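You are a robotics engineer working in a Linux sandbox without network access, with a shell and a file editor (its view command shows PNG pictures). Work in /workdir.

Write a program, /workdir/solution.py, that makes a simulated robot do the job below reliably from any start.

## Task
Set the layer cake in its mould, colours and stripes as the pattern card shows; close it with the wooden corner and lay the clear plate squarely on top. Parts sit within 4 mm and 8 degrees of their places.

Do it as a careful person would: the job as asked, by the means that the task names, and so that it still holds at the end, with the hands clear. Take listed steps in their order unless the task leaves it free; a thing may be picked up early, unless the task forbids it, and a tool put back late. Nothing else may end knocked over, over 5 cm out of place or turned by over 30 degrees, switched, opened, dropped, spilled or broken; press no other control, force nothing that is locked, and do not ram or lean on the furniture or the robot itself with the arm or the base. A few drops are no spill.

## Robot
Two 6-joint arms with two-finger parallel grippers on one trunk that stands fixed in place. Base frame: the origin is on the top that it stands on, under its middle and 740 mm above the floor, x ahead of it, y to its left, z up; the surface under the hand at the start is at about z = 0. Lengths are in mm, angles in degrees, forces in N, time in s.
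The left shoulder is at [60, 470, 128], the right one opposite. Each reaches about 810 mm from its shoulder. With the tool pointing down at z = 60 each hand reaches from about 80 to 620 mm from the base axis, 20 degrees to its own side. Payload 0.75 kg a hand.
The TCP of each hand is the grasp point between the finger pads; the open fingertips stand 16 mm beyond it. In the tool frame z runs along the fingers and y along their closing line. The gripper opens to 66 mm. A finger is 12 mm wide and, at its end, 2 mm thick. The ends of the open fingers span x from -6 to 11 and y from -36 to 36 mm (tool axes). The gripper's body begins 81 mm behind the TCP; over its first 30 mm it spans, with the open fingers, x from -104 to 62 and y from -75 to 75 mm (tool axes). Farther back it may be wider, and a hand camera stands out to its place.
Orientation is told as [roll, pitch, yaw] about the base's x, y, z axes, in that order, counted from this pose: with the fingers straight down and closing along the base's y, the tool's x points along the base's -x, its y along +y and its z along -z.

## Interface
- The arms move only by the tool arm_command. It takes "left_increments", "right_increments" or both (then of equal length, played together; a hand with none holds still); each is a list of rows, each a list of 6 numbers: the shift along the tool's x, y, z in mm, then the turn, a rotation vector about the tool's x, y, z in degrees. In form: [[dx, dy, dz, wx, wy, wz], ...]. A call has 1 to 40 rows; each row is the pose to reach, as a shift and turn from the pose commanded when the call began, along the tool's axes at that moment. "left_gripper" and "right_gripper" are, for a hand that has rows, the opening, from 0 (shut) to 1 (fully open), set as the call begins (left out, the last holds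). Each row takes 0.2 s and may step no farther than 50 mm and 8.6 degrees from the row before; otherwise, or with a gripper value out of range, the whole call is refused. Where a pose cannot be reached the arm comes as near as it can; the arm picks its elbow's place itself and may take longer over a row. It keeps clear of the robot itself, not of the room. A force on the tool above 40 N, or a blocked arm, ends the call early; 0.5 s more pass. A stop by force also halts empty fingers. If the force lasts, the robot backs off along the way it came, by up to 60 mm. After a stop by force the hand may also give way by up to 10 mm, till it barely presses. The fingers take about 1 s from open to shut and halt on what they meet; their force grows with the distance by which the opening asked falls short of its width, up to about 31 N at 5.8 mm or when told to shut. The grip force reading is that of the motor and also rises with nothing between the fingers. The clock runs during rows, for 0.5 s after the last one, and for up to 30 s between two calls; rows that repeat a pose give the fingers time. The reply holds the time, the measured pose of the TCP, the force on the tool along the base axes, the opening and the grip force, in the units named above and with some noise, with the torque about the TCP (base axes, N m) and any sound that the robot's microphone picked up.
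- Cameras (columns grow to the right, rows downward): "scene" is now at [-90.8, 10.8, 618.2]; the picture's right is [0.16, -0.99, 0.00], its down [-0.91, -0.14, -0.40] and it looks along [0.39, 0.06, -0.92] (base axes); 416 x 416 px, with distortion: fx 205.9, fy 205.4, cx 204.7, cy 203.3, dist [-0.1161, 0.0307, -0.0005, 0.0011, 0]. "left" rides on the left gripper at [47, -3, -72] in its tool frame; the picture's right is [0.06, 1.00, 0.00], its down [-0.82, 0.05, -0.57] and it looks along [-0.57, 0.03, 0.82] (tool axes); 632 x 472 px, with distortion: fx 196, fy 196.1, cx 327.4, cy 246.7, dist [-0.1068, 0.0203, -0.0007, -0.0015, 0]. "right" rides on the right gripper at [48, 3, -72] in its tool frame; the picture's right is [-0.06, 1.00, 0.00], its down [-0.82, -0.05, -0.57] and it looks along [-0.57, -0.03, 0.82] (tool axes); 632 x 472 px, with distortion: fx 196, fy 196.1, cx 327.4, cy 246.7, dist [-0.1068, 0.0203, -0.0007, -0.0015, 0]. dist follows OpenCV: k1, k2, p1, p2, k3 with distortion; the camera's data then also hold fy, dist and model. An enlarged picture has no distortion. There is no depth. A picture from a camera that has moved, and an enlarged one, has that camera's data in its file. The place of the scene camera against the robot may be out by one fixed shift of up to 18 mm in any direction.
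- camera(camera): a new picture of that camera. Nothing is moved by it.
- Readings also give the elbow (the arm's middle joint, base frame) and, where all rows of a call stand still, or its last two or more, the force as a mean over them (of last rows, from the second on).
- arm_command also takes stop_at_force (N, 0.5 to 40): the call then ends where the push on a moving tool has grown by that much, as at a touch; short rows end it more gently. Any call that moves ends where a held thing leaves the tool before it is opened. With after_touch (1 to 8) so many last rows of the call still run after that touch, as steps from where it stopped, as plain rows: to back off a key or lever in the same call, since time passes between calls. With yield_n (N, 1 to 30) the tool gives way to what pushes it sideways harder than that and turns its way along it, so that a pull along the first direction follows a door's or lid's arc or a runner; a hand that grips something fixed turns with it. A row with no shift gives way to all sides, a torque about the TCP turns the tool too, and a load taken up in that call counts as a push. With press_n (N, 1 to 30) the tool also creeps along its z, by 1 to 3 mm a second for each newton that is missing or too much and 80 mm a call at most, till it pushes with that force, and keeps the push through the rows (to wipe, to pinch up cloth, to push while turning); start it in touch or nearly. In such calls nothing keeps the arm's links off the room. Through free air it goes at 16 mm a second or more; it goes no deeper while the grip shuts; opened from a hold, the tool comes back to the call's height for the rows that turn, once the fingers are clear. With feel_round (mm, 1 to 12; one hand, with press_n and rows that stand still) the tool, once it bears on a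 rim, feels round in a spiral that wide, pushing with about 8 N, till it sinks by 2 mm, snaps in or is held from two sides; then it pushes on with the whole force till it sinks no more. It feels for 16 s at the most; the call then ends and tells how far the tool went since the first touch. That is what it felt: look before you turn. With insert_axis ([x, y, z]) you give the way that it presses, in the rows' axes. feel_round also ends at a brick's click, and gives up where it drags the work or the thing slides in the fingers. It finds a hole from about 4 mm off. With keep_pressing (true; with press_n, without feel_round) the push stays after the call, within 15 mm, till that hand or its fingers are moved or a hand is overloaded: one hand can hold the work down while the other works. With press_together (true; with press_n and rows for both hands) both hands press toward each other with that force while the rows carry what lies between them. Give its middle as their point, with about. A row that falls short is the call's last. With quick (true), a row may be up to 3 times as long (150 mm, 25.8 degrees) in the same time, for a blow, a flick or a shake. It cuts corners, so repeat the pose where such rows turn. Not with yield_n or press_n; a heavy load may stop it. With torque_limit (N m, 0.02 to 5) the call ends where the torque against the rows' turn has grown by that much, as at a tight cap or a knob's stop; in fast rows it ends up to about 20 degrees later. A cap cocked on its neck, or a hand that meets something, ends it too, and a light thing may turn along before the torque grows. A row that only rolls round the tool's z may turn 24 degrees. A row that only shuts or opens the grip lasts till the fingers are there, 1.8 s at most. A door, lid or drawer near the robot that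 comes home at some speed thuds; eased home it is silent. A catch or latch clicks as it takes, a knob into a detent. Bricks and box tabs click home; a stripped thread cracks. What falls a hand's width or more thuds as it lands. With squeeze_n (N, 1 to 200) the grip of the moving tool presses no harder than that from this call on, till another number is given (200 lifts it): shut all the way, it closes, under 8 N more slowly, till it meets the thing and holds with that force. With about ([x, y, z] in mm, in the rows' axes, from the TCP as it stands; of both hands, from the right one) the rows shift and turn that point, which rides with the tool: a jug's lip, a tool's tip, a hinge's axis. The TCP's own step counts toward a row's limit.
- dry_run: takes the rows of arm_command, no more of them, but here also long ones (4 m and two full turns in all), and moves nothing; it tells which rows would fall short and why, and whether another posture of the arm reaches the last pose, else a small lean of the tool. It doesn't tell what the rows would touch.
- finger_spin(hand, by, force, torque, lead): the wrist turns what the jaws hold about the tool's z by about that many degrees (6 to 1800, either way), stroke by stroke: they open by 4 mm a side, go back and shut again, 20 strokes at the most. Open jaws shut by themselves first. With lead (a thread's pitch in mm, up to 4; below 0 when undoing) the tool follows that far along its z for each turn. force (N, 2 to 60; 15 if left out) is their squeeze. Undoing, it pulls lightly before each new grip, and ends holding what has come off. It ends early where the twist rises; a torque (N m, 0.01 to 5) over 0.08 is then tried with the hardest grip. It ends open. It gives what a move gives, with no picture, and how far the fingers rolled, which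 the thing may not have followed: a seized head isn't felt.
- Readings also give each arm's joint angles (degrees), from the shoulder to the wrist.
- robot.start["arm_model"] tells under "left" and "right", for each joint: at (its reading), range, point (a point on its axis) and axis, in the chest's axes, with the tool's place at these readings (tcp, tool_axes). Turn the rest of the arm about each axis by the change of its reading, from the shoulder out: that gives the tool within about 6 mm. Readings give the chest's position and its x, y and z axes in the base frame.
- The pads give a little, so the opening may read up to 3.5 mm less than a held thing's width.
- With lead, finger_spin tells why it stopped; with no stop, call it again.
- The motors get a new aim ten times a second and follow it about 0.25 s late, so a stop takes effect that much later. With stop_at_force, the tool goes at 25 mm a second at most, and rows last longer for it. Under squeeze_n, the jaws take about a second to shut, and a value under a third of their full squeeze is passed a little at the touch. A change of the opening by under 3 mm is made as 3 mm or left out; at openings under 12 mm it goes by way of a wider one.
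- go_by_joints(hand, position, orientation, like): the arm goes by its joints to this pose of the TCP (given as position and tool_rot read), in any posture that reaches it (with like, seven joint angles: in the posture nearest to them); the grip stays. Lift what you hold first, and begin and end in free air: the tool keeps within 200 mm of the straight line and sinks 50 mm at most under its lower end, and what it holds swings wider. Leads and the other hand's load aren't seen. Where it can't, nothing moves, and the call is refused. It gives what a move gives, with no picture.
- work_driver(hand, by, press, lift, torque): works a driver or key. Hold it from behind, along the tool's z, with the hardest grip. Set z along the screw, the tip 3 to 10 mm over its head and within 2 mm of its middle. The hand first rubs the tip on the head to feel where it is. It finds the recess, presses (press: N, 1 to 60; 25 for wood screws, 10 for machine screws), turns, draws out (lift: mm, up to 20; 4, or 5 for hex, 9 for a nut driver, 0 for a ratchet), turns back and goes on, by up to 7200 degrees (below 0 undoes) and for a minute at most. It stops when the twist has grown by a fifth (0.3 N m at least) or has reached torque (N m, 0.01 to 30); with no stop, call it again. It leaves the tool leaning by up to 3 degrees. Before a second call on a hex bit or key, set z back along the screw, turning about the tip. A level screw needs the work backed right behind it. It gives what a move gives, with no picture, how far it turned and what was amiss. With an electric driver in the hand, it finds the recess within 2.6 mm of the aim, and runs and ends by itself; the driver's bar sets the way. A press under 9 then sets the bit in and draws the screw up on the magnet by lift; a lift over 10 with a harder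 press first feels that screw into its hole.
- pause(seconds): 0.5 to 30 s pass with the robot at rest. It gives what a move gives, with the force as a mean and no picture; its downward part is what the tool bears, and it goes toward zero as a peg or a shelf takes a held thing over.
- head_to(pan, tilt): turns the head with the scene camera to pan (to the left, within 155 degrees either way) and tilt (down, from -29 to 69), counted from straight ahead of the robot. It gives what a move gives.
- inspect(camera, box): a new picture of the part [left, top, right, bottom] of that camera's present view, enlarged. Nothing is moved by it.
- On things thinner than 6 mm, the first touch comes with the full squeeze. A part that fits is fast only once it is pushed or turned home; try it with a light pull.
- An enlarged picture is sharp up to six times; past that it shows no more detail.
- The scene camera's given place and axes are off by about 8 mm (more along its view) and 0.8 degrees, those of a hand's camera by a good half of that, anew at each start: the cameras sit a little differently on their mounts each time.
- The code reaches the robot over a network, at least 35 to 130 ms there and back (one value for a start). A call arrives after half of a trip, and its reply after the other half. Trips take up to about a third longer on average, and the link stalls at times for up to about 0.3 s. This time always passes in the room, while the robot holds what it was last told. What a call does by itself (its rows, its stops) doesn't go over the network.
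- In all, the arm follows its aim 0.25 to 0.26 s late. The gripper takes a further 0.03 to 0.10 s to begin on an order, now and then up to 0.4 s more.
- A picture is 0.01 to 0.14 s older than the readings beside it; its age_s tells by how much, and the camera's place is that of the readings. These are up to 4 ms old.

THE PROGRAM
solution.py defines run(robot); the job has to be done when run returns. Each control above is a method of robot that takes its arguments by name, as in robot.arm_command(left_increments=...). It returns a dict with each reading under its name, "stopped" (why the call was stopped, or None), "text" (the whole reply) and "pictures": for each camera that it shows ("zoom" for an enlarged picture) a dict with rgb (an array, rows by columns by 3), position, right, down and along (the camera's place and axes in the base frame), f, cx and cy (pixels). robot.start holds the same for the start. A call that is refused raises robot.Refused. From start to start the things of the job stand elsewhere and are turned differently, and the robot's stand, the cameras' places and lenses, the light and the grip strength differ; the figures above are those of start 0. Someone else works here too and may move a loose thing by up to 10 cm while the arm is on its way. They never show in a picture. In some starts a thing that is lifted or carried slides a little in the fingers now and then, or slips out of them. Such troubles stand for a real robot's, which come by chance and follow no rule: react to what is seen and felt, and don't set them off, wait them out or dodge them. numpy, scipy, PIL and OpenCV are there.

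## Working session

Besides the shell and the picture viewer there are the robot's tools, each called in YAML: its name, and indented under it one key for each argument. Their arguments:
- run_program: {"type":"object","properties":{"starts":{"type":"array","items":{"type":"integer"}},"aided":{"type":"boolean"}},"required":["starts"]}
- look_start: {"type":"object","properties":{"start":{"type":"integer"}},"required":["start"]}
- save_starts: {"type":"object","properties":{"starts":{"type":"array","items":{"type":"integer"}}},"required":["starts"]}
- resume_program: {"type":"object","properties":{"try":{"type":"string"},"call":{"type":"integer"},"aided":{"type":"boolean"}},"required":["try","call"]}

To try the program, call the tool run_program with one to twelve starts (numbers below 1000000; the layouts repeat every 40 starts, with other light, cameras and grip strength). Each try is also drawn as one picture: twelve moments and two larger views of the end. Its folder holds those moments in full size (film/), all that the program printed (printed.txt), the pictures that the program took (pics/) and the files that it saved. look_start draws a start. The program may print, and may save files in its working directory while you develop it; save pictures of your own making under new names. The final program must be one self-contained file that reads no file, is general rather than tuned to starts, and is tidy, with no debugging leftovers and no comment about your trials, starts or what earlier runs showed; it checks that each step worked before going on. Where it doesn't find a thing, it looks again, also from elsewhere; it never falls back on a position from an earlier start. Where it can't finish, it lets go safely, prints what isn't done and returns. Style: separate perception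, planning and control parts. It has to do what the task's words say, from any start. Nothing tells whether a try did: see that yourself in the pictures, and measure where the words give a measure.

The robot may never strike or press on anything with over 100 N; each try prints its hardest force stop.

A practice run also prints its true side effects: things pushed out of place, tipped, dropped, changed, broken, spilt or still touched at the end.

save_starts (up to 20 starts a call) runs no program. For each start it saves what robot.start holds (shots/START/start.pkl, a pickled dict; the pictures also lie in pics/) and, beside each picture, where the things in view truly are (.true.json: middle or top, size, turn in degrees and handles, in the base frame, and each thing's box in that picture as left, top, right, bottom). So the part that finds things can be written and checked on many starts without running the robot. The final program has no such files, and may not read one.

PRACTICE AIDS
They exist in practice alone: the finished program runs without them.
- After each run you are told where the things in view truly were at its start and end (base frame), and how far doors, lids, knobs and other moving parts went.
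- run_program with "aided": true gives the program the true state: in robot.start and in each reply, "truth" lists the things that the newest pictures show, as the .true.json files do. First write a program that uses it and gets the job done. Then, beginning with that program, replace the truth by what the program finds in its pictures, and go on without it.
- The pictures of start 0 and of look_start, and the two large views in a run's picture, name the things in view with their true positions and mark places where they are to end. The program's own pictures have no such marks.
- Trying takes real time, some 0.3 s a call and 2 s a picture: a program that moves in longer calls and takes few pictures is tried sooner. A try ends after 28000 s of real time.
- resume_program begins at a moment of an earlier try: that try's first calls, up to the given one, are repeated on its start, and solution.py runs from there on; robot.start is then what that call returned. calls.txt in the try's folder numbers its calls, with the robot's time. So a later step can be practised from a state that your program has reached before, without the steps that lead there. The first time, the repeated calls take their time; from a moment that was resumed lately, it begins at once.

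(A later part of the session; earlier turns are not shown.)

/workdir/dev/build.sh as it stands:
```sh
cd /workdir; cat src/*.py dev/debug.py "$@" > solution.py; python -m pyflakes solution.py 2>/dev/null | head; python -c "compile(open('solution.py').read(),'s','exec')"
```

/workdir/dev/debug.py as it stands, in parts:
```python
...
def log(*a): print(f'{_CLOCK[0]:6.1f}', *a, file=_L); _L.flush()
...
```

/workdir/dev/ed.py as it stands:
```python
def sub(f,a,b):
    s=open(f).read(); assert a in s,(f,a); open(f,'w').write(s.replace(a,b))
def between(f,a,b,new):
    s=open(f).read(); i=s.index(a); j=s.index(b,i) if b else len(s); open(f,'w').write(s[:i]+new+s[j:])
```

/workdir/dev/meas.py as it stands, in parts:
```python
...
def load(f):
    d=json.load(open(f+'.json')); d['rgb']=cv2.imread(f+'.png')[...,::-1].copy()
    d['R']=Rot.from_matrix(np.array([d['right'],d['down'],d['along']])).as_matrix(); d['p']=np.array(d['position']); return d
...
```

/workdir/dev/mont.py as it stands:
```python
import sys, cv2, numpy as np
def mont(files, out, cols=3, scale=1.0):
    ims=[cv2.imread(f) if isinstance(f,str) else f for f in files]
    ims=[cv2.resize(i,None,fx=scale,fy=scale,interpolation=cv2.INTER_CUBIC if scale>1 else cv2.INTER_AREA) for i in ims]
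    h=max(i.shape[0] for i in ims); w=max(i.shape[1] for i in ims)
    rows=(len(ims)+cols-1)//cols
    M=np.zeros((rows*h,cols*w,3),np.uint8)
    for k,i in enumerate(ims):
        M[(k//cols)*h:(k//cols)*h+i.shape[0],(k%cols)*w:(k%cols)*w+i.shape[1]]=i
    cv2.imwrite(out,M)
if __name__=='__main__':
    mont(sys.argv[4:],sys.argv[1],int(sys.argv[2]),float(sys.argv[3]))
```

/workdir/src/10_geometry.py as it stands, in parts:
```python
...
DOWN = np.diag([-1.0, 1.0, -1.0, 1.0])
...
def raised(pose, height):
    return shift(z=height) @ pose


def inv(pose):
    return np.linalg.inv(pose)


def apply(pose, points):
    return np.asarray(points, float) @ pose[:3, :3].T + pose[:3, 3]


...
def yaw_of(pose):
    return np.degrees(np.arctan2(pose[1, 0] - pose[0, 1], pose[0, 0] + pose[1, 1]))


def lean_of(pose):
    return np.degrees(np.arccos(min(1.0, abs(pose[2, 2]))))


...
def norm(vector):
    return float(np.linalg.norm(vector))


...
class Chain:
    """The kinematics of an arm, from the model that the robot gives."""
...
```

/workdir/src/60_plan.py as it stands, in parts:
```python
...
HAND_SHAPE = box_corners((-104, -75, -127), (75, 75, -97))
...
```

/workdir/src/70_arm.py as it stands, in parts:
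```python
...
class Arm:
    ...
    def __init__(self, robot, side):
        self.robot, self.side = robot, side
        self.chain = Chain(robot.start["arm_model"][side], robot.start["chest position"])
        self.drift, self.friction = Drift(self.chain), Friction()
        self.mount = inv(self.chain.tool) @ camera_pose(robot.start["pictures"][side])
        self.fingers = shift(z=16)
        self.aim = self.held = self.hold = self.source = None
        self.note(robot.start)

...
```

```bash
cd /workdir/dev && cat > t16.py <<'EOF'
from lib import *
import re,collections
D=pickle.load(open('../runs/025_start24/dry.pkl','rb')); st=pickle.load(open('../runs/025_start24/start.pkl','rb'))
C={s:Chain(st['arm_model'][s],st['chest position']) for s in ('left','right')}
print(C['left'].limits.T, C['left'].points)
print(collections.Counter(re.sub(r'[\d.-]+','#',d[3])[:150] for d in D).most_common(6))
rows=[]
for s,tip,co,t in D:
    c=C[s]; bad='body' in t or 'itself' in t
    w=apply(tip,(0,0,-c.wrist_length-16)); hand=apply(tip,HAND_SHAPE)
    r=norm((w-c.points[1])[:2]); h=np.linalg.norm(hand[:,:2]-c.points[0,:2],axis=1).min()
    if 'short' in t and 'row' in t and ('would' in t): rows.append((round(r),round(h),s[0],tip[:3,3].round(),round(yaw_of(tip@DOWN)),round(lean_of(tip)),co[-1].round(),re.findall(r'row \d+: [^;]*',t)[:1]))
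for r in sorted(rows,key=lambda r:r[0]): print(*r)
print(len(rows))
EOF
python t16.py | cut -c1-200
```

```text
[[-175. -104.    2. -175. -105. -175.]
 [ 175.   70.  178.  175.  126.  175.]] [[ 60.2 469.9  79.9]
 [ 60.2 469.9 127.9]
 [168.  323.  373.6]
 [284.9 163.8 404.8]
 [343.4  84.2 420.5]
 [342.3  85.5 315.7]]
[('every row is in reach', 414), ("left hand would fall short: row # (row #: the arm would meet the robot's body; short by # mm and # degrees; no clear posture reaches the last pose fro", 12), ('right
26 69 r [ 100. -392.   40.] -133 20 [129. -76. 170. -20.  84. -96.] ["row 10: the arm would meet the robot's body"]
51 62 r [ 163. -401.   38.] 28 20 [ 42. -59. 167.  -6.  53.  18.] ["row 14: the arm would meet the robot's body"]
54 73 l [114. 468.  21.] -8 0 [  1. -61. 167.  -0.  74.  -7.] ["row 6: the arm would meet the robot's body"]
67 55 r [ 127. -481.   39.] 62 0 [ -2. -56. 164.   0.  73. -64.] ["row 10: the arm would meet the robot's body"]
68 47 l [128. 476.  38.] -58 0 [ -5. -57. 163.  -1.  73. -63.] ["row 11: the arm would meet the robot's body"]
88 44 l [147. 482.  42.] -127 0 [  -7.  -51.  161.   -0.   70. -134.] ["row 14: the arm would meet the robot's body"]
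88 22 l [195. 490.  31.] 152 20 [-39. -47. 165.  23.  57. 100.] ["row 14: the arm would meet the robot's body"]
88 62 r [ 146. -435.   42.] 85 20 [ -21.  -50.  164.   20.   73. -113.] ["row 13: the arm would meet the robot's body"]
92 21 r [ 184. -497.   31.] -49 45 [ 70. -32. 171. -40.  73. 143.] ["row 12: the arm would meet the robot's body"]
93 45 l [151. 484.  32.] -137 45 [104. -29. 170. -24.  80. -21.] ["row 10: the arm would meet the robot's body"]
97 48 r [ 146. -433.   22.] -106 35 [-59. -29. 168.  26.  69.  31.] ["row 10: the arm would meet the robot's body"]
99 22 l [211. 388.  44.] 117 35 [-18. -40. 165.  43.  58.  74.] ["row 14: the arm would meet the robot's body"]
100 66 r [ 160. -464.   32.] 115 20 [ 51. -41. 164. -19.  67. -55.] ["row 11: the arm would meet the robot's body"]
102 58 r [ 134. -469.   40.] 88 20 [ -43.  -45.  163.   16.   77. -136.] ["row 12: the arm would meet the robot's body"]
104 31 l [125. 452.  34.] -138 35 [106. -34. 165. -19.  80. -24.] ["row 9: the arm would meet the robot's body"]
107 116 l [307. 391.  26.] 160 45 [  15.  -24.  169.  -21.  -11. -163.] ["row 13: the arm would meet the robot's body"]
107 22 r [ 200. -371.   38.] -123 20 [ 17. -42. 163.  18.  45. 129.] ["row 14: the arm would meet the robot's body"]
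113 31 r [ 232. -363.   20.] -118 35 [ -4. -26. 167.  58.  38.  68.] ["row 13: the arm would meet the robot's body"]
115 78 l [111. 350.  18.] 52 20 [ 31. -35. 163.  24.  57.  69.] ["row 13: the arm would meet the robot's body"]
118 44 l [186. 470.  35.] -49 45 [ -78.  -24.  165.   36.   73. -149.] ["row 13: the arm would meet the robot's body"]
123 16 r [ 131. -369.   40.] -82 0 [ 51. -40. 158.  -0.  62. 134.] ["row 14: the arm would meet the robot's body"]
124 49 r [ 202. -370.   21.] 171 45 [ 97. -14. 167. -54.  57. -31.] ["row 13: the arm would meet the robot's body"]
124 15 r [ 126. -491.   35.] -78 20 [-50. -32. 159.  10.  71.  24.] ["row 11: the arm would meet the robot's body"]
126 22 r [ 182. -437.   32.] -119 0 [ 12. -37. 159.  -0.  59. 131.] ["row 13: the arm would meet the robot's body"]
127 37 l [234. 389.  19.] 133 20 [ 12. -32. 161.  21.  36. 129.] ["row 14: the arm would meet the robot's body"]
130 22 l [150. 445.  20.] 93 35 [-51. -23. 163.  24.  70.  27.] ["row 10: the arm would meet the robot's body"]
133 28 l [123. 407.  24.] -105 45 [ -39.  -17.  164.   25.   73. -161.] ["row 10: the arm would meet the robot's body"]
133 6 r [ 124. -421.   24.] -64 35 [-29. -20. 162.  21.  69.  22.] ["row 8: the arm would meet the robot's body"]
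134 71 l [191. 499.  23.] 126 0 [-13. -33. 158.   1.  56. 112.] ["row 13: the arm would meet the robot's body"]
136 30 l [145. 477.  27.] -74 35 [ -68.  -24.  161.   22.   73. -154.] ["row 11: the arm would meet the robot's body"]
137 40 l [102. 368.  42.] -154 20 [101. -33. 156. -17.  70. -45.] ["row 14: the arm would meet the robot's body"]
139 63 l [101. 279.  20.] -123 45 [  26.  -14.  163.   58.   55. -142.] ["row 14: the arm would meet the robot's body"]
141 8 l [128. 440.  38.] -116 35 [ 85. -25. 159. -18.  78. -23.] ["row 10: the arm would meet the robot's body"]
142 58 l [227. 388.  27.] 18 20 [ 47. -29. 157. -25.  47.  81.] ["row 14: the arm would meet the robot's body"]
158 34 r [ 173. -446.   26.] 121 45 [ 79.  -9. 159. -30.  69. -20.] ["row 11: the arm would meet the robot's body"]
159 81 r [ 163. -275.   34.] -163 35 [ 98. -19. 158. -50.  47. -62.] ['row 11: joint 6 at its end (1 is at the shoulder)']
161 119 r [ 315. -353.   20.] -167 35 [ 34. -15. 159. -75.  12. -88.] ['row 10: joint 6 at its end (1 is at the shoulder)']
162 94 l [210. 413.  42.] 47 35 [ 66. -22. 155. -34.  67. 133.] ["row 14: the arm would meet the robot's body"]
163 94 l [208. 402.  25.] -93 35 [ -20.  -17.  156.   37.   61. -137.] ["row 14: the arm would meet the robot's body"]
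164 34 r [ 163. -450.   20.] -36 20 [ -9. -19. 154.  10.  63.  21.] ["row 10: the arm would meet the robot's body"]
168 65 r [ 176. -389.   40.] 117 20 [ 63. -23. 152. -18.  64. -44.] ["row 14: the arm would meet the robot's body"]
169 42 r [ 101. -453.   18.] 97 45 [ 84.  -4. 157. -10.  71.  -6.] ["row 9: the arm would meet the robot's body"]
172 68 r [ 187. -402.   23.] -72 35 [-18. -12. 155.  31.  63.  33.] ["row 12: the arm would meet the robot's body"]
174 195 r [ 125. -150.   35.] 80 45 [ 78. -11. 154. -11.  -9.   9.] ["row 14: the arm can't take that pose from this posture"]
179 103 l [252. 360.  24.] 97 45 [-15.  -7. 156.  57.  57.  38.] ["row 14: the arm would meet the robot's body"]
181 30 l [158. 444.  44.] 76 45 [-43. -12. 153.  23.  80.  20.] ["row 13: the arm would meet the robot's body"]
184 40 r [ 165. -425.   17.] -55 35 [-19.  -8. 153.  22.  66.  22.] ["row 11: the arm would meet the robot's body"]
186 115 l [103. 265.  22.] 164 20 [ 99. -17. 150. -28.  48. -78.] ['row 11: joint 6 at its end (1 is at the shoulder)']
195 80 l [106. 465.  20.] 19 45 [-14.  -3. 152.   4.  77.   3.] ["row 7: the arm would meet the robot's body"]
197 49 l [179. 425.  43.] -124 35 [ -17.  -14.  149.   22.   75. -152.] ["row 14: the arm would meet the robot's body"]
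200 98 r [ 234. -454.   17.] 80 45 [ -41.   -4.  153.   42.   65. -151.] ["row 14: the arm would meet the robot's body"]
202 102 r [ 109. -214.   27.] -133 20 [  91.  -15.  149.  -25.   34. -117.] ['row 10: joint 6 at its end (1 is at the shoulder)']
204 171 l [363. 346.  29.] 164 35 [  27.  -11.  149.  -44.    9. -128.] ['row 11: joint 6 at its end (1 is at the shoulder)']
213 39 l [146. 427.  24.] 89 45 [ 67.  -2. 149. -16.  77. 166.] ["row 14: the arm would meet the robot's body"]
220 64 r [ 199. -461.   25.] 102 45 [ -39.   -3.  149.   28.   74. -158.] ["row 14: the arm would meet the robot's body"]
223 53 r [ 144. -431.   41.] -104 45 [ 56.  -6. 147. -14.  82. 168.] ["row 14: the arm would meet the robot's body"]
224 52 r [ 138. -378.   35.] 159 45 [  10.   -4.  147.   22.   79. -161.] ["row 14: the arm would meet the robot's body"]
226 241 r [ 390. -285.   29.] 26 45 [ 32.  -1. 145.  24. -10. -19.] ["row 13: the arm can't take that pose from this posture"]
235 75 l [196. 410.  27.] -127 45 [ -16.    1.  144.   27.   75. -159.] ["row 14: the arm would meet the robot's body"]
235 61 r [ 142. -390.   37.] 168 45 [  12.   -3.  145.   17.   81. -165.] ["row 14: the arm would meet the robot's body"]
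237 93 l [144. 371.  22.] -9 35 [ 29.  -2. 142.  12.  74.  13.] ["row 12: the arm would meet the robot's body"]
240 119 r [ 207. -280.   33.] -150 0 [  53.  -12.  140.   -0.   52. -157.] ['row 10: joint 6 at its end (1 is at the shoulder)']
249 173 r [ 147. -207.   28.] -172 45 [106.   4. 142. -56.  58. -41.] ['row 12: joint 6 at its end (1 is at the shoulder)']
250 135 l [241. 297.  25.] 154 0 [  44.   -8.  137.    0.   51. -163.] ['row 11: joint 6 at its end (1 is at the shoulder)']
253 162 l [158. 199.  29.] 165 20 [ 85.  -6. 137. -28.  44. -92.] ['row 11: joint 6 at its end (1 is at the shoulder)']
253 235 l [397. 249.  20.] 156 45 [  39.    4.  142. -135.   15.  -34.] ['row 8: joint 6 at its end (1 is at the shoulder)']
263 115 l [185. 474.  21.] -35 45 [ 19.   6. 138. -12.  80. -10.] ["row 13: the arm would meet the robot's body"]
271 126 r [ 116. -254.   41.] -161 20 [  63.   -6.  134.   15.   67. -143.] ['row 11: joint 6 at its end (1 is at the shoulder)']
274 100 r [ 191. -413.   39.] 159 45 [   1.    3.  137.   15.   83. -166.] ["row 14: the arm would meet the robot's body"]
291 219 l [315. 169.  35.] 159 35 [ 62.   3. 131. -54.  28. -95.] ['row 11: joint 6 at its end (1 is at the shoulder)']
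308 252 l [324. 138.  21.] 146 35 [  59.    8.  129.  -53.   17. -108.] ['row 10: joint 6 at its end (1 is at the shoulder)']
310 234 r [ 252. -156.   42.] -177 45 [ 84.  10. 129. -61.  53. -55.] ['row 13: joint 6 at its end (1 is at the shoulder)']
326 244 l [263. 128.  19.] 168 35 [ 76.  11. 125. -53.  40. -76.] ['row 12: joint 6 at its end (1 is at the shoulder)']
339 327 r [361. -82.  35.] -133 45 [  54.   14.  123. -119.    6.  -56.] ['row 8: joint 6 at its end (1 is at the shoulder)']
342 217 r [ 231. -174.   29.] -167 0 [  61.    6.  120.    0.   54. -132.] ['row 12: joint 6 at its end (1 is at the shoulder)']
344 244 r [ 223. -103.   44.] -149 20 [  74.    7.  119.  -21.   41. -123.] ['row 11: joint 6 at its end (1 is at the shoulder)']
364 237 l [210. 138.  33.] 147 0 [  66.   10.  112.    0.   57. -147.] ['row 10: joint 6 at its end (1 is at the shoulder)']
376 289 l [160.  36.  33.] 121 20 [  81.   13.  111.  -12.   37. -150.] ['row 10: joint 6 at its end (1 is at the shoulder)']
389 263 r [ 306. -169.   25.] -155 0 [  51.   14.  110.   -0.   57. -154.] ['row 11: joint 6 at its end (1 is at the shoulder)']
396 324 r [233.  -4.  39.] -141 35 [  79.   19.  109.  -44.   32. -106.] ['row 10: joint 6 at its end (1 is at the shoulder)']
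399 318 l [314.  60.  22.] 164 35 [ 71.  21. 108. -48.  39. -91.] ['row 12: joint 6 at its end (1 is at the shoulder)']
400 359 r [185.  53.  19.] -125 45 [ 85.  25. 109. -78.  21. -81.] ['row 10: joint 6 at its end (1 is at the shoulder)']
401 319 l [229.  31.  35.] 161 35 [ 83.  20. 106. -46.  46. -86.] ['row 11: joint 6 at its end (1 is at the shoulder)']
402 337 r [224.   9.  43.] -149 45 [ 86.  22. 108. -64.  40. -77.] ['row 11: joint 6 at its end (1 is at the shoulder)']
403 356 l [395.  52.  37.] 154 45 [ 61.  22. 107. -68.  26. -89.] ['row 10: joint 6 at its end (1 is at the shoulder)']
406 329 r [191. -11.  33.] -117 20 [  76.   18.  106.   -7.   37. -162.] ['row 10: joint 6 at its end (1 is at the shoulder)']
412 280 r [ 175. -143.   15.] 146 45 [ 92.  28. 105. -35.  80. -37.] ["row 14: the arm would meet the robot's body"]
423 326 r [207.  -8.  42.] -138 20 [  78.   20.  101.  -16.   45. -134.] ['row 10: joint 6 at its end (1 is at the shoulder)']
425 388 r [321.  33.  41.] -136 45 [  69.   26.  103.  -62.   20. -101.] ['row 10: joint 6 at its end (1 is at the shoulder)']
429 401 l [297. -55.  22.] 127 45 [  71.   28.  101.  -62.   14. -106.] ['row 9: joint 6 at its end (1 is at the shoulder)']
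431 268 r [ 126. -144.   43.] -161 45 [  61.   25.  101.   28.   91. -147.] ['row 11: joint 6 at its end (1 is at the shoulder)']
438 268 l [165. 161.  40.] 139 35 [  63.   25.   96.   13.   92. -161.] ['row 10: joint 6 at its end (1 is at the shoulder)']
447 322 l [295.  90.  32.] 146 0 [  59.   24.   92.    0.   64. -156.] ['row 11: joint 6 at its end (1 is at the shoulder)']
450 330 r [ 338. -117.   21.] -147 0 [  52.   24.   94.   -0.   62. -162.] ['row 11: joint 6 at its end (1 is at the shoulder)']
454 281 r [ 229. -184.   44.] -165 45 [  46.   28.   94.   21.   97. -154.] ['row 12: joint 6 at its end (1 is at the shoulder)']
455 404 r [263.  77.  15.] -139 45 [ 79.  33.  95. -64.  29. -90.] ['row 10: joint 6 at its end (1 is at the shoulder)']
486 315 l [140. 101.  25.] 135 35 [  70.   35.   82.   14.   95. -158.] ['row 10: joint 6 at its end (1 is at the shoulder)']
487 314 r [ 131. -114.   21.] -143 45 [  67.   36.   86.   21.   99. -154.] ['row 11: joint 6 at its end (1 is at the shoulder)']
490 321 r [132. -86.  20.] -143 35 [  70.   34.   84.   18.   92. -152.] ['row 11: joint 6 at its end (1 is at the shoulder)']
495 339 r [283. -95.  36.] -160 20 [  54.   32.   80.   11.   85. -148.] ['row 11: joint 6 at its end (1 is at the shoulder)']
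507 333 l [129.  95.  29.] 141 45 [  68.   40.   76.   21.  103. -153.] ['row 10: joint 6 at its end (1 is at the shoulder)']
517 385 r [157.  -0.  16.] -165 20 [  72.   38.   73.   17.   81. -128.] ['row 12: joint 6 at its end (1 is at the shoulder)']
520 352 r [221. -78.  20.] -156 35 [  59.   40.   74.   19.   96. -149.] ['row 11: joint 6 at its end (1 is at the shoulder)']
526 356 r [ 261. -106.   39.] -150 35 [  54.   39.   71.   14.  102. -157.] ['row 11: joint 6 at its end (1 is at the shoulder)']
536 454 r [366.  38.  33.] -178 35 [ 71.  44.  66. -37.  62. -95.] ['row 13: the arm is stretched']
590 526 r [374. 150.  16.] -159 45 [  73.   61.   40.  -43.   56. -110.] ['row 11: the arm is stretched']
106
```

```bash
cd /workdir/dev && cat > t16.py <<'EOF'
from lib import *
import re,collections
D=pickle.load(open('../runs/025_start24/dry.pkl','rb')); st=pickle.load(open('../runs/025_start24/start.pkl','rb'))
C={s:Chain(st['arm_model'][s],st['chest position']) for s in ('left','right')}
rows=[]
for s,tip,co,t in D:
    c=C[s]; bad='body' in t
    if not bad and t!='every row is in reach': continue
    def dist(pts,lo,hi):
        l=apply(inv(tip),pts); return np.linalg.norm(l-np.clip(l,lo,hi),axis=1).min()
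    ax=[(*c.points[0,:2],z) for z in range(0,150,20)]
    d=dist(ax,HAND_SHAPE[0],HAND_SHAPE[-1]); m=dist([(-0.2*z,0,z) for z in range(0,300,20)],HAND_SHAPE[0],HAND_SHAPE[-1])
    rows.append((bad,d,co[-1][2],m,norm(tip[:2,3]-c.points[0,:2])))
R=np.array(rows)
for lo in range(0,160,10):
    k=(R[:,1]>=lo)&(R[:,1]<lo+10); print(lo,'bad elbow',np.sort(R[k&(R[:,0]==1),2]).round()[:6],'good elbow',np.sort(R[k&(R[:,0]==0),2]).round()[-8:])
print(R[(R[:,0]==1)&(R[:,1]>150)]); print(np.sort(R[R[:,0]==0,3])[:12])
EOF
python t16.py | cut -c1-200
```

```text
0 bad elbow [158. 161. 161. 162. 163. 163.] good elbow []
10 bad elbow [159. 159. 159. 163. 163. 164.] good elbow []
20 bad elbow [157. 165.] good elbow []
30 bad elbow [153. 154. 156. 159. 161. 163.] good elbow [155. 159.]
40 bad elbow [149. 153. 158. 167.] good elbow []
50 bad elbow [149. 152. 157.] good elbow [158.]
60 bad elbow [147. 147. 149. 152. 155. 163.] good elbow [155.]
70 bad elbow [145. 155. 156.] good elbow [148. 155. 162.]
80 bad elbow [144.] good elbow [147. 149. 151. 157. 158. 165. 169.]
90 bad elbow [142. 153. 169.] good elbow [147. 147. 150. 151. 151. 157. 162. 167.]
100 bad elbow [137. 156.] good elbow [147. 147. 152. 153. 157. 158. 161. 169.]
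110 bad elbow [138.] good elbow [141. 142. 143. 144. 145. 147. 148. 162.]
120 bad elbow [] good elbow [140. 143. 143. 145. 148. 149. 152. 152.]
130 bad elbow [] good elbow [132. 135. 138. 139. 144. 157. 162. 162.]
140 bad elbow [] good elbow [145. 145. 145. 146. 146. 149. 150. 153.]
150 bad elbow [] good elbow [132. 135. 136. 138. 143. 143. 148. 152.]
[[  1.   280.12 104.73  66.08 346.74]]
[47.41 48.43 49.13 52.36 54.38 54.83 60.63 60.64 66.51 68.57 70.56 71.88]
```

```bash
cd /workdir/dev && sed -i 's/norm(tip\[:2,3\]-c.points\[0,:2\])))/lean_of(tip)))/' t16.py && cat >> t16.py <<'EOF'
for t in (0,20,35,45):
    k=abs(R[:,4]-t)<1; print(t,'bad d',np.sort(R[k&(R[:,0]==1),1]).round()[-6:],'good d',np.sort(R[k&(R[:,0]==0),1]).round()[:8])
EOF
python t16.py | tail -4
```

```text
0 bad d [ 0.  0.  0.  9. 15. 48.] good d [ 38.  64.  78.  80.  88.  99. 108. 110.]
20 bad d [34. 36. 37. 39. 58. 65.] good d [35. 54. 75. 86. 92. 97. 98. 99.]
35 bad d [40. 60. 66. 74. 76. 93.] good d [ 87.  92.  93. 100. 113. 116. 119. 123.]
45 bad d [ 94.  96. 102. 108. 115. 280.] good d [71. 80. 81. 86. 90. 93. 94. 96.]
```

```bash
cd /workdir && python - <<'EOF'
exec(open('dev/ed.py').read())
f='src/60_plan.py'
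between(f,'def strain(arm, scene, tip, rise):','''    postures = [arm.posture''','''def keeps_off_robot(arm, tip):
    """Whether the gripper's body keeps off the mast and the arm's shoulder. A leaning hand needs more room."""
    def room(points):
        local = apply(inv(tip), points)
        return np.linalg.norm(local - np.clip(local, HAND_SHAPE[0], HAND_SHAPE[-1]), axis=1).min()

    mast = [(-0.2 * z, 0, z) for z in range(0, 300, 20)]
    shoulder = [(*arm.chain.points[0, :2], z) for z in range(0, 150, 20)]
    return room(mast) > 45 + 0.6 * lean_of(tip) and room(shoulder) > 55 + 1.45 * lean_of(tip)


def strain(arm, scene, tip, rise):
    """What it costs to have the fingertips there and rise above; infinite where they can't be."""
    hand = apply(tip, HAND_SHAPE)
    behind = np.abs(scene.backdrop[:, 1] - hand[:, 1:2]) < 60
    to_cards = np.where(behind, scene.backdrop[:, 0] + 0.53 * hand[:, 2:] - hand[:, :1], np.inf).min()
    wrist = apply(raised(tip, rise), (0, 0, -arm.chain.wrist_length - 16))
    if to_cards < -15 or not keeps_off_robot(arm, tip) or norm(wrist - arm.chain.points[1]) > arm.chain.length + 10:
        return np.inf
''')
EOF
sh dev/build.sh dev/inj.py
```

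```text
(no output)
```

run_program:
  starts: [24,25,26,27]

```text
start 24: the program ran to its end; ended at 1146 s after 830 calls; force stops 0; side effects: none; picture: runs/026_start24/film.png
truly, at the start (base frame, mm): cake mould middle [185.0, 32.0, 26.0], turned -93.0 degrees; striped cake block middle [274.0, 360.0, 27.0], turned 18.0 degrees; striped cake block middle [267.0, -337.0, 27.0], turned -91.0 degrees; striped cake block middle [364.0, 250.0, 27.0], turned -80.0 degrees; striped cake block middle [261.0, 422.0, 27.0], turned 21.0 degrees; striped cake block middle [351.0, 312.0, 27.0], turned -75.0 degrees; striped cake block middle [215.0, -205.0, 27.0], turned -100.0 degrees; striped cake block middle [299.0, 237.0, 27.0], turned 15.0 degrees; striped cake block middle [281.0, -212.0, 27.0], turned 3.0 degrees; striped cake block middle [287.0, -149.0, 27.0], turned -102.0 degrees; striped cake block middle [201.0, -330.0, 27.0], turned -102.0 degrees; striped cake block middle [222.0, -142.0, 27.0], turned -9.0 degrees; striped cake block middle [274.0, -274.0, 27.0], turned -97.0 degrees; striped cake block middle [339.0, 373.0, 27.0], turned -71.0 degrees; striped cake block middle [287.0, 298.0, 27.0], turned -70.0 degrees; striped cake block middle [326.0, 435.0, 27.0], turned -74.0 degrees
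truly, at the end (base frame, mm): cake mould middle [185.0, 32.0, 26.0], turned -93.0 degrees; striped cake block middle [147.0, 76.0, 46.0], turned -3.0 degrees; striped cake block middle [197.0, -9.0, 46.0], turned 87.0 degrees; striped cake block middle [170.0, -7.0, 46.0], turned 177.0 degrees; striped cake block middle [225.0, -10.0, 46.0], turned 177.0 degrees; striped cake block middle [202.0, 73.0, 46.0], turned -3.0 degrees; striped cake block middle [200.0, 45.0, 46.0], turned -93.0 degrees; striped cake block middle [173.0, 47.0, 46.0], turned -3.0 degrees; striped cake block middle [144.0, 21.0, 46.0], turned -3.0 degrees; striped cake block middle [228.0, 45.0, 46.0], turned -3.0 degrees; striped cake block middle [171.0, 20.0, 46.0], turned -93.0 degrees; striped cake block middle [199.0, 18.0, 46.0], turned -3.0 degrees; striped cake block middle [146.0, 49.0, 46.0], turned 87.0 degrees; striped cake block middle [230.0, 71.0, 46.0], turned -93.0 degrees; striped cake block middle [226.0, 17.0, 46.0], turned 87.0 degrees; striped cake block middle [175.0, 74.0, 46.0], turned -93.0 degrees
Looking again, as injected drop.
Looking again, as injected drop.
Looking again, as the orange block isn't where it was.
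Looking again, as injected drop.
Looking again, as injected drop.
Looking again, as injected drop.
The cake is set, closed and covered.

start 25: the program ran to its end; ended at 769 s after 423 calls; force stops 0; side effects: none; picture: runs/026_start25/film.png
truly, at the start (base frame, mm): cake mould middle [260.0, 76.0, 26.0], turned -92.0 degrees; striped cake block middle [256.0, 399.0, 27.0], turned -7.0 degrees; striped cake block middle [266.0, -323.0, 27.0], turned -87.0 degrees; striped cake block middle [291.0, 261.0, 27.0], turned -105.0 degrees; striped cake block middle [270.0, 460.0, 27.0], turned -4.0 degrees; striped cake block middle [306.0, 322.0, 27.0], turned -100.0 degrees; striped cake block middle [206.0, -195.0, 27.0], turned -96.0 degrees; striped cake block middle [227.0, 276.0, 27.0], turned -10.0 degrees; striped cake block middle [271.0, -198.0, 27.0], turned 7.0 degrees; striped cake block middle [274.0, -135.0, 27.0], turned -99.0 degrees; striped cake block middle [200.0, -321.0, 27.0], turned -98.0 degrees; striped cake block middle [208.0, -132.0, 27.0], turned -6.0 degrees; striped cake block middle [269.0, -260.0, 27.0], turned -93.0 degrees; striped cake block middle [320.0, 383.0, 27.0], turned -96.0 degrees; striped cake block middle [241.0, 337.0, 27.0], turned -95.0 degrees; striped cake block middle [335.0, 445.0, 27.0], turned -99.0 degrees
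truly, at the end (base frame, mm): cake mould middle [260.0, 76.0, 26.0], turned -92.0 degrees; striped cake block middle [256.0, 399.0, 27.0], turned -7.0 degrees; striped cake block middle [270.0, 465.0, 27.0], turned -1.0 degrees; striped cake block middle [302.0, 59.0, 46.0], turned -91.0 degrees; striped cake block middle [303.0, 115.0, 46.0], turned 88.0 degrees; striped cake block middle [274.0, 101.0, 40.0], turned -177.0 degrees; striped cake block middle [205.0, -195.0, 27.0], turned -96.0 degrees; striped cake block middle [227.0, 276.0, 27.0], turned -10.0 degrees; striped cake block middle [271.0, -198.0, 27.0], turned 7.0 degrees; striped cake block middle [274.0, -135.0, 27.0], turned -99.0 degrees; striped cake block middle [200.0, -321.0, 27.0], turned -98.0 degrees; striped cake block middle [208.0, -132.0, 27.0], turned -6.0 degrees; striped cake block middle [269.0, -260.0, 27.0], turned -93.0 degrees; striped cake block middle [299.0, 31.0, 46.0], turned -1.0 degrees; striped cake block middle [241.0, 337.0, 27.0], turned -95.0 degrees; striped cake block middle [302.0, 86.0, 46.0], turned 0.0 degrees
Looking again, as injected drop.
Looking again, as the green block isn't where it was.
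Looking again, as injected drop.
Looking again, as the orange block can't be made out.
Looking again, as the orange block can't be made out.
Looking again, as the orange block can't be made out.
Looking again, as the orange block can't be made out.
Looking again, as the orange block can't be made out.
Looking again, as the orange block can't be made out.
Looking again, as the orange block can't be made out.
Looking again, as the orange block can't be made out.
Looking again, as the orange block can't be made out.
Looking again, as the orange block can't be made out.
Looking again, as the orange block can't be made out.
Looking again, as the orange block can't be made out.
Looking again, as the orange block can't be made out.
Not done: 12 blocks aren't in the mould; the wooden corner isn't on; the plate isn't on top.

start 26: the program ran to its end; ended at 1733 s after 1055 calls; force stops 0; side effects: none; picture: runs/026_start26/film.png
truly, at the start (base frame, mm): cake mould middle [232.0, -6.0, 26.0], turned -98.0 degrees; striped cake block middle [296.0, 305.0, 27.0], turned 9.0 degrees; striped cake block middle [267.0, -358.0, 27.0], turned -81.0 degrees; striped cake block middle [369.0, 183.0, 27.0], turned -89.0 degrees; striped cake block middle [292.0, 368.0, 27.0], turned 13.0 degrees; striped cake block middle [366.0, 246.0, 27.0], turned -83.0 degrees; striped cake block middle [194.0, -236.0, 27.0], turned -90.0 degrees; striped cake block middle [303.0, 179.0, 27.0], turned 7.0 degrees; striped cake block middle [259.0, -232.0, 27.0], turned 13.0 degrees; striped cake block middle [256.0, -169.0, 27.0], turned -93.0 degrees; striped cake block middle [201.0, -362.0, 27.0], turned -93.0 degrees; striped cake block middle [190.0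, -173.0, 27.0], turned 0.0 degrees; striped cake block middle [263.0, -295.0, 27.0], turned -87.0 degrees; striped cake block middle [362.0, 309.0, 27.0], turned -79.0 degrees; striped cake block middle [300.0, 242.0, 27.0], turned -78.0 degrees; striped cake block middle [358.0, 371.0, 27.0], turned -82.0 degrees
truly, at the end (base frame, mm): cake mould middle [232.0, -6.0, 26.0], turned -98.0 degrees; striped cake block middle [196.0, 42.0, 46.0], turned -8.0 degrees; striped cake block middle [240.0, -49.0, 46.0], turned 79.0 degrees; striped cake block middle [212.0, -46.0, 46.0], turned -9.0 degrees; striped cake block middle [292.0, 368.0, 27.0], turned 13.0 degrees; striped cake block middle [271.0, -26.0, 46.0], turned 81.0 degrees; striped cake block middle [247.0, 5.0, 46.0], turned -98.0 degrees; striped cake block middle [220.0, 9.0, 46.0], turned -8.0 degrees; striped cake block middle [259.0, -232.0, 27.0], turned 11.0 degrees; striped cake block middle [275.0, 1.0, 46.0], turned 172.0 degrees; striped cake block middle [216.0, -17.0, 46.0], turned -98.0 degrees; striped cake block middle [244.0, -22.0, 46.0], turned -8.0 degrees; striped cake block middle [190.0, 5.0, 46.0], turned -99.0 degrees; striped cake block middle [280.0, 29.0, 46.0], turned -98.0 degrees; striped cake block middle [252.0, 34.0, 46.0], turned -8.0 degrees; striped cake block middle [225.0, 37.0, 46.0], turned -98.0 degrees
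Looking again, as injected drop.
Looking again, as injected drop.
Looking again, as injected drop.
Looking again, as injected drop.
Looking again, as injected drop.
Looking again, as the orange block can't be found.
Looking again, as the orange block can't be found.
Looking again, as the orange block can't be found.
Looking again, as the orange block can't be found.
Looking again, as the orange block can't be found.
Looking again, as the orange block can't be found.
Looking again, as the orange block can't be found.
Looking again, as the orange block can't be found.
Looking again, as the orange block can't be found.
Looking again, as the orange block can't be found.
Looking again, as the orange block can't be found.
Not done: 3 blocks aren't in the mould; the wooden corner isn't on; the plate isn't on top.

start 27: the program ran to its end; ended at 1534 s after 985 calls; force stops 0; side effects: none; picture: runs/026_start27/film.png
truly, at the start (base frame, mm): cake mould middle [257.0, 50.0, 26.0], turned -81.0 degrees; striped cake block middle [284.0, 383.0, 27.0], turned -1.0 degrees; striped cake block middle [287.0, -342.0, 27.0], turned -89.0 degrees; striped cake block middle [333.0, 250.0, 27.0], turned -99.0 degrees; striped cake block middle [292.0, 446.0, 27.0], turned 2.0 degrees; striped cake block middle [341.0, 312.0, 27.0], turned -94.0 degrees; striped cake block middle [232.0, -212.0, 27.0], turned -98.0 degrees; striped cake block middle [268.0, 258.0, 27.0], turned -4.0 degrees; striped cake block middle [298.0, -217.0, 27.0], turned 4.0 degrees; striped cake block middle [303.0, -154.0, 27.0], turned -101.0 degrees; striped cake block middle [222.0, -337.0, 27.0], turned -101.0 degrees; striped cake block middle [237.0, -149.0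, 27.0], turned -8.0 degrees; striped cake block middle [293.0, -280.0, 27.0], turned -95.0 degrees; striped cake block middle [349.0, 375.0, 27.0], turned -90.0 degrees; striped cake block middle [276.0, 321.0, 27.0], turned -89.0 degrees; striped cake block middle [357.0, 437.0, 27.0], turned -93.0 degrees
truly, at the end (base frame, mm): cake mould middle [257.0, 50.0, 26.0], turned -81.0 degrees; striped cake block middle [292.0, 97.0, 46.0], turned 99.0 degrees; striped cake block middle [237.0, 89.0, 46.0], turned 99.0 degrees; striped cake block middle [301.0, 44.0, 46.0], turned -81.0 degrees; striped cake block middle [210.0, 85.0, 46.0], turned 9.0 degrees; striped cake block middle [264.0, 94.0, 46.0], turned -171.0 degrees; striped cake block middle [269.0, 66.0, 46.0], turned -81.0 degrees; striped cake block middle [273.0, 39.0, 46.0], turned 9.0 degrees; striped cake block middle [278.0, 12.0, 46.0], turned 100.0 degrees; striped cake block middle [219.0, 32.0, 46.0], turned -170.0 degrees; striped cake block middle [246.0, 35.0, 46.0], turned 99.0 degrees; striped cake block middle [241.0, 62.0, 46.0], turned 9.0 degrees; striped cake block middle [214.0, 59.0, 46.0], turned -80.0 degrees; striped cake block middle [305.0, 17.0, 46.0], turned 9.0 degrees; striped cake block middle [251.0, 8.0, 46.0], turned -170.0 degrees; striped cake block middle [296.0, 70.0, 46.0], turned 9.0 degrees
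Looking again, as the green block isn't where it was.
Looking again, as injected drop.
Looking again, as the green block isn't where it was.
Looking again, as the fingers didn't shut on the green block.
Looking again, as the fingers didn't shut on the green block.
Looking again, as the green block isn't where it was.
Looking again, as injected drop.
Looking again, as the right arm was stopped: stopped in row 6 (right hand): the held thing left the tool; the commanded pose is now the measured one.
Looking again, as injected drop.
Looking again, as injected drop.
Looking again, as injected drop.
The cake is set, closed and covered.
```

```bash
cd /workdir && cat > dev/ev.sh <<'EOF'
for d in /workdir/runs/$1*; do echo "== $(basename $d)"; grep -E "INJECT|MAKEOUT|RELAY|PUSH|TROUBLE|STOPPED|KEY|Traceback|SET (wooden|plate)" $d/log.txt | grep -v "injected drop" | cut -c1-${2:-150} | head -${3:-30}; done
EOF
sh dev/ev.sh 026 140 30
```

```text
== 026_start24
  79.9 INJECT (0, 1) 0.2 [ 269.33 -303.45   86.48] in mould [  96.79 -336.37   86.48]
 101.7 MAKEOUT 17 1 green block [ 254. -314.   27.] -> [ 257.3 -317.3   20.9] lean 90 up [ 1.    0.01 -0.  ] m=0.99 t=11.1
 101.7 RELAY right green block [ 257. -317.   21.] lean 90 tip yaw 46 tilt 30 39.0 28.2 t=0.3
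 300.4 INJECT (1, 0) 0.92 [209.75  77.99  85.74] in mould [10.84 40.02 85.74]
 325.2 MAKEOUT 57 1 orange block [199. 175.  20.] -> [201.6 175.6  13.1] lean 90 up [ 1.    0.02 -0.  ] m=1.00 t=10.5
 325.2 RELAY left orange block [202. 176.  13.] lean 90 tip yaw 12 tilt 38 39.0 20.7 t=0.2
 382.1 TROUBLE the orange block isn't where it was
 541.4 INJECT (1, 3) 0.57 [ 231.78 -142.71   87.92] in mould [  48.37 -178.5    87.92]
 691.1 INJECT (2, 2) 0.06 [ 206.37 -322.78   85.88] in mould [  35.46 -360.01   85.88]
 693.5 KEY heard thud
 856.5 INJECT (3, 1) 0.15 [ 272.58 -246.91   86.12] in mould [  96.19 -279.77   86.12]
 858.6 KEY heard thud
 878.9 MAKEOUT 167 1 orange block [ 261. -288.   27.] -> [ 265.3 -290.5   20.4] lean 90 up [ 1.   -0.01 -0.  ] m=1.00 t=8.8
 878.9 RELAY right orange block [ 265. -290.   20.] lean 90 tip yaw 82 tilt 45 35.0 19.7 t=0.1
1092.2   SET wooden corner 1 [-55.93 -56.41  25.78] lean 0.5 yaw -0.1 m=1.00/109
1136.9   SET plate 1 [ 0.33 -0.63 66.  ] lean 0.0 yaw 0.0 m=0.83/33
== 026_start25
 106.2 INJECT (0, 1) 0.54 [ 272.87 -107.29   85.62] in mould [  31.89 -177.04   85.62]
 132.6 MAKEOUT 18 1 green block [261. -78.  20.] -> [262.8 -78.7  15. ] lean 87 up [0.04 1.   0.05] m=0.83 t=10.4
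 132.6 RELAY right green block [263. -79.  15.] lean 87 tip yaw -68 tilt 38 45.0 21.8 t=0.2
 149.9 TROUBLE the green block isn't where it was
 177.3 MAKEOUT 24 1 green block [357. -69.  20.] -> [361.4 -68.6  15.3] lean 89 up [0.02 1.   0.03] m=0.97 t=12.8
 177.3 RELAY left green block [361. -69.  15.] lean 89 tip yaw -64 tilt 30 45.0 24.4 t=0.2
 370.0 INJECT (1, 0) 0.81 [260.2 122.5  86.3] in mould [12.02 52.33 86.3 ]
 393.1 MAKEOUT 65 0 orange block [216. 281.  27.] -> [214.7 277.2  16.3] lean 78 up [-0.01  0.98  0.21] m=0.39 t=9.4
 393.1 TROUBLE the orange block can't be made out
 421.2 MAKEOUT 69 0 orange block [216. 281.  27.] -> [216.3 276.5  16.9] lean 80 up [ 0.01  0.98 -0.18] m=0.49 t=11.4
 421.2 TROUBLE the orange block can't be made out
 451.6 MAKEOUT 73 0 orange block [216. 281.  27.] -> [214.6 276.7  16.5] lean 79 up [ 0.04  0.98 -0.19] m=0.59 t=10.0
 451.6 TROUBLE the orange block can't be made out
 480.6 MAKEOUT 77 0 orange block [216. 281.  27.] -> [214.8 278.6  27.3] lean 54 up [0.02 0.81 0.58] m=0.27 t=13.2
 480.6 TROUBLE the orange block can't be made out
 512.7 MAKEOUT 81 0 orange block [216. 281.  27.] -> [213.7 272.6  20.5] lean 65 up [0.09 0.9  0.42] m=0.18 t=10.6
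 512.7 TROUBLE the orange block can't be made out
 542.4 MAKEOUT 85 0 orange block [216. 281.  27.] -> [215.6 276.2  17.4] lean 81 up [ 0.1   0.98 -0.16] m=0.42 t=12.0
 542.4 TROUBLE the orange block can't be made out
 573.3 MAKEOUT 89 0 orange block [216. 281.  27.] -> [214.1 277.3  19. ] lean 76 up [-0.11  0.96  0.24] m=0.36 t=12.4
 573.3 TROUBLE the orange block can't be made out
 605.1 MAKEOUT 93 0 orange block [216. 281.  27.] -> [215.7 276.5  16.8] lean 79 up [ 0.02  0.98 -0.19] m=0.50 t=12.7
 605.1 TROUBLE the orange block can't be made out
 636.7 MAKEOUT 97 0 orange block [216. 281.  27.] -> [215.8 276.7  16.9] lean 80 up [ 0.    0.98 -0.18] m=0.44 t=12.4
 636.7 TROUBLE the orange block can't be made out
 668.3 MAKEOUT 101 0 orange block [216. 281.  27.] -> [214.8 276.7  27.9] lean 90 up [ 0.16 -0.99 -0.  ] m=0.22 t=10.9
 668.3 TROUBLE the orange block can't be made out
 698.0 MAKEOUT 105 0 orange block [216. 281.  27.] -> [214.6 267.7  25.9] lean 79 up [ 0.19  0.96 -0.19] m=0.37 t=9.3
 698.0 TROUBLE the orange block can't be made out
 726.1 MAKEOUT 109 0 orange block [216. 281.  27.] -> [217.4 276.4  16.2] lean 79 up [ 0.03  0.98 -0.18] m=0.45 t=8.9
== 026_start26
  93.5 INJECT (0, 1) 0.61 [261.02 -68.25  85.59] in mould [ 41.6  -42.11  85.59]
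 118.4 MAKEOUT 18 1 green block [223. -60.  46.] -> [225.6 -60.   39.9] lean 90 up [ 1.   -0.01  0.  ] m=0.97 t=13.0
 118.4 RELAY left green block [226. -60.  40.] lean 90 tip yaw 8 tilt 45 45.0 19.9 t=0.1
 341.2 INJECT (1, 0) 0.76 [258.29  37.86  85.61] in mould [24.39 62.6  85.61]
 367.5 MAKEOUT 58 1 orange block [284. 117.  27.] -> [288.7 118.5  18.2] lean 77 up [0.06 0.97 0.23] m=1.00 t=12.2
 367.5 RELAY left orange block [289. 119.  18.] lean 77 tip yaw 83 tilt 30 45.0 14.3 t=0.1
 560.7 INJECT (1, 3) 0.49 [ 251.12 -231.82   87.74] in mould [  54.52 -205.46   87.74]
 584.4 MAKEOUT 99 1 green block [ 260. -185.   27.] -> [ 262.6 -185.7   21.1] lean 90 up [ 1.   -0.01 -0.  ] m=1.00 t=12.5
 584.4 RELAY right green block [ 263. -186.   21.] lean 90 tip yaw 84 tilt 30 45.0 22.5 t=0.2
 789.2 INJECT (2, 2) 0.39 [ 200.3  -261.82   86.35] in mould [   8.07 -242.24   86.35]
 976.5 INJECT (3, 1) 0.9 [182.57  -9.12  88.17] in mould [-44.24   5.48  88.17]
1049.2 TROUBLE the orange block can't be found
1118.3 TROUBLE the orange block can't be found
1185.9 TROUBLE the orange block can't be found
1257.9 TROUBLE the orange block can't be found
1328.2 TROUBLE the orange block can't be found
1394.9 TROUBLE the orange block can't be found
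1461.5 TROUBLE the orange block can't be found
1530.4 TROUBLE the orange block can't be found
1597.0 TROUBLE the orange block can't be found
1662.4 TROUBLE the orange block can't be found
1730.1 TROUBLE the orange block can't be found
== 026_start27
  88.5 TROUBLE the green block isn't where it was
 126.5 INJECT (0, 1) 0.86 [299.62  56.4   84.7 ] in mould [ 33.87 -12.13  84.7 ]
 156.1 MAKEOUT 21 1 green block [306.  28.  46.] -> [310.7  28.5  40.9] lean 89 up [0.27 0.96 0.02] m=0.79 t=13.5
 156.1 RELAY left green block [311.  29.  41.] lean 89 tip yaw -176 tilt 15 58.0 43.5 t=0.3
 180.5 TROUBLE the green block isn't where it was
 206.2 MAKEOUT 27 1 green block [306.  28.  46.] -> [309.9  28.2  40.6] lean 86 up [0.19 0.98 0.07] m=0.86 t=16.1
 206.2 RELAY left green block [310.  28.  41.] lean 86 tip yaw -174 tilt 4 58.0 43.1 t=0.3
 244.9 TROUBLE the fingers didn't shut on the green block
 273.0 MAKEOUT 34 1 green block [306.  27.  46.] -> [310.5  27.9  40.4] lean 88 up [0.22 0.97 0.03] m=0.84 t=12.4
 273.0 RELAY left green block [310.  28.  40.] lean 88 tip yaw -175 tilt 2 58.0 43.2 t=0.3
 308.3 TROUBLE the fingers didn't shut on the green block
 336.5 MAKEOUT 41 1 green block [306.  27.  46.] -> [310.6  28.2  40.5] lean 89 up [ 0.22 -0.98 -0.01] m=0.81 t=10.0
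 336.5 RELAY left green block [311.  28.  41.] lean 89 tip yaw 4 tilt 1 58.0 43.1 t=0.2
 352.0 TROUBLE the green block isn't where it was
 375.4 MAKEOUT 48 1 green block [306.  27.  46.] -> [311.9  27.5  41.9] lean 83 up [0.24 0.96 0.11] m=0.84 t=11.3
 375.4 RELAY left green block [312.  27.  42.] lean 83 tip yaw -176 tilt 7 52.0 44.0 t=0.2
 449.2 MAKEOUT 57 1 green block [286. 395.  27.] -> [289.  398.5  20.5] lean 90 up [-0.02 -1.   -0.  ] m=0.92 t=13.5
 449.2 RELAY left green block [289. 398.  21.] lean 90 tip yaw -90 tilt 38 45.0 22.0 t=0.3
 664.2 INJECT (1, 0) 0.31 [332.6  286.7   85.61] in mould [104.34 209.55  85.61]
 741.6 STOPPED stopped in row 6 (right hand): the held thing left the tool; the commanded pose is now the measured one call 442 gap 0.0 0.0 
 741.6 TROUBLE the right arm was stopped: stopped in row 6 (right hand): the held thing left the tool; the commanded pose is now the measure
 881.9 INJECT (1, 3) 0.64 [290.97 -31.81  88.75] in mould [ 10.83 -97.63  88.75]
 907.5 MAKEOUT 137 1 green block [314. -59.  20.] -> [317.5 -59.7  13.8] lean 89 up [ 1.   -0.02 -0.01] m=1.00 t=8.6
 907.5 RELAY right green block [318. -60.  14.] lean 89 tip yaw 141 tilt 30 45.0 38.2 t=0.2
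1106.4 INJECT (2, 2) 0.63 [242.86 -78.47  87.86] in mould [ -44.16 -135.51   87.86]
1131.8 MAKEOUT 178 1 red block [243. -54.  20.] -> [244.8 -54.5  15.5] lean 88 up [1.   0.02 0.03] m=0.95 t=9.5
1131.8 RELAY right red block [245. -54.  16.] lean 88 tip yaw 104 tilt 45 45.0 19.4 t=0.1
1333.4 INJECT (3, 1) 0.4 [ 275.46 -166.83   86.3 ] in mould [ -26.61 -228.08   86.3 ]
1334.6 KEY heard thud
1480.1   SET wooden corner 1 [-55.82 -55.85  26.17] lean 1.4 yaw 0.1 m=1.00/144
```

```bash
cd /workdir/dev && python - <<'EOF'
from lib import *
R='/workdir/runs/026_start27/looks/'
a=cv2.imread(R+'021mo.jpg'); b=cv2.imread(R+'048mo.jpg'); print(a.shape)
w=a.shape[1]//3
ims=[x[:300,k*w+100:(k+1)*w-100] for x in (a,b) for k in range(3)]
mont(ims,'../view/b.png',3,1)
EOF
grep -A14 "206.2 RELAY" ../runs/026_start27/log.txt | cut -c1-170
```

```text
(472, 1896, 3)
 206.2 RELAY left green block [310.  28.  41.] lean 86 tip yaw -174 tilt 4 58.0 43.1 t=0.3
 232.5  look 30 l ok=1 m=0.94/237 tip [307.5  34.5 109.7] corr [-1.59  0.79  0.78 -0.65 -0.07 -0.14] t=0.2
 233.8  look 31 l ok=1 m=0.69/467 tip [310.5  29.4  70.4] corr [ 1.08 -1.13  0.11  0.59 -0.19  0.14] t=1.4
 236.5  look 32 l ok=1 m=0.79/441 tip [309.1  29.2  48.2] corr [ 0.19  0.36  0.16  0.05 -0.18  0.11] t=1.2
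 238.9    settle 1 [ 0.11 -0.4  -0.14] [-0.08  0.02 -0.11]
 244.9   grip 0 -> 45.4 4.5
 244.9 TROUBLE the fingers didn't shut on the green block
 246.1   grip 55.4 -> 55.4 0.1
 258.5    rim [17.5   0.86]
 258.5 SURVEY 33 0 mould (array([264.2,  62.8,  -0. ]), np.float64(9.5)) loose 15 min match 0.25 t=1.8 [('green', array([306.,  27.,  46.]), 0, 0.25, 0)]
 258.5 STATE ('examine',) 141
 268.9  look 34 l ok=1 m=0.94/287 tip [295.8  75.6 115.6] corr [-0.13 -0.24 -0.01 -0.15 -0.08 -0.07] t=0.1
 271.1  look 35 l ok=1 m=0.91/311 tip [344.9  27.6 116.2] corr [-0.06  0.69  0.39 -0.27  0.06  0.1 ] t=0.2
 273.0  look 36 l ok=1 m=0.98/310 tip [295.7 -23.9 114.7] corr [ 0.89 -0.49 -1.26  0.58  0.15  0.02] t=0.2
 273.0 MAKEOUT 34 1 green block [306.  27.  46.] -> [310.5  27.9  40.4] lean 88 up [0.22 0.97 0.03] m=0.84 t=12.4
```

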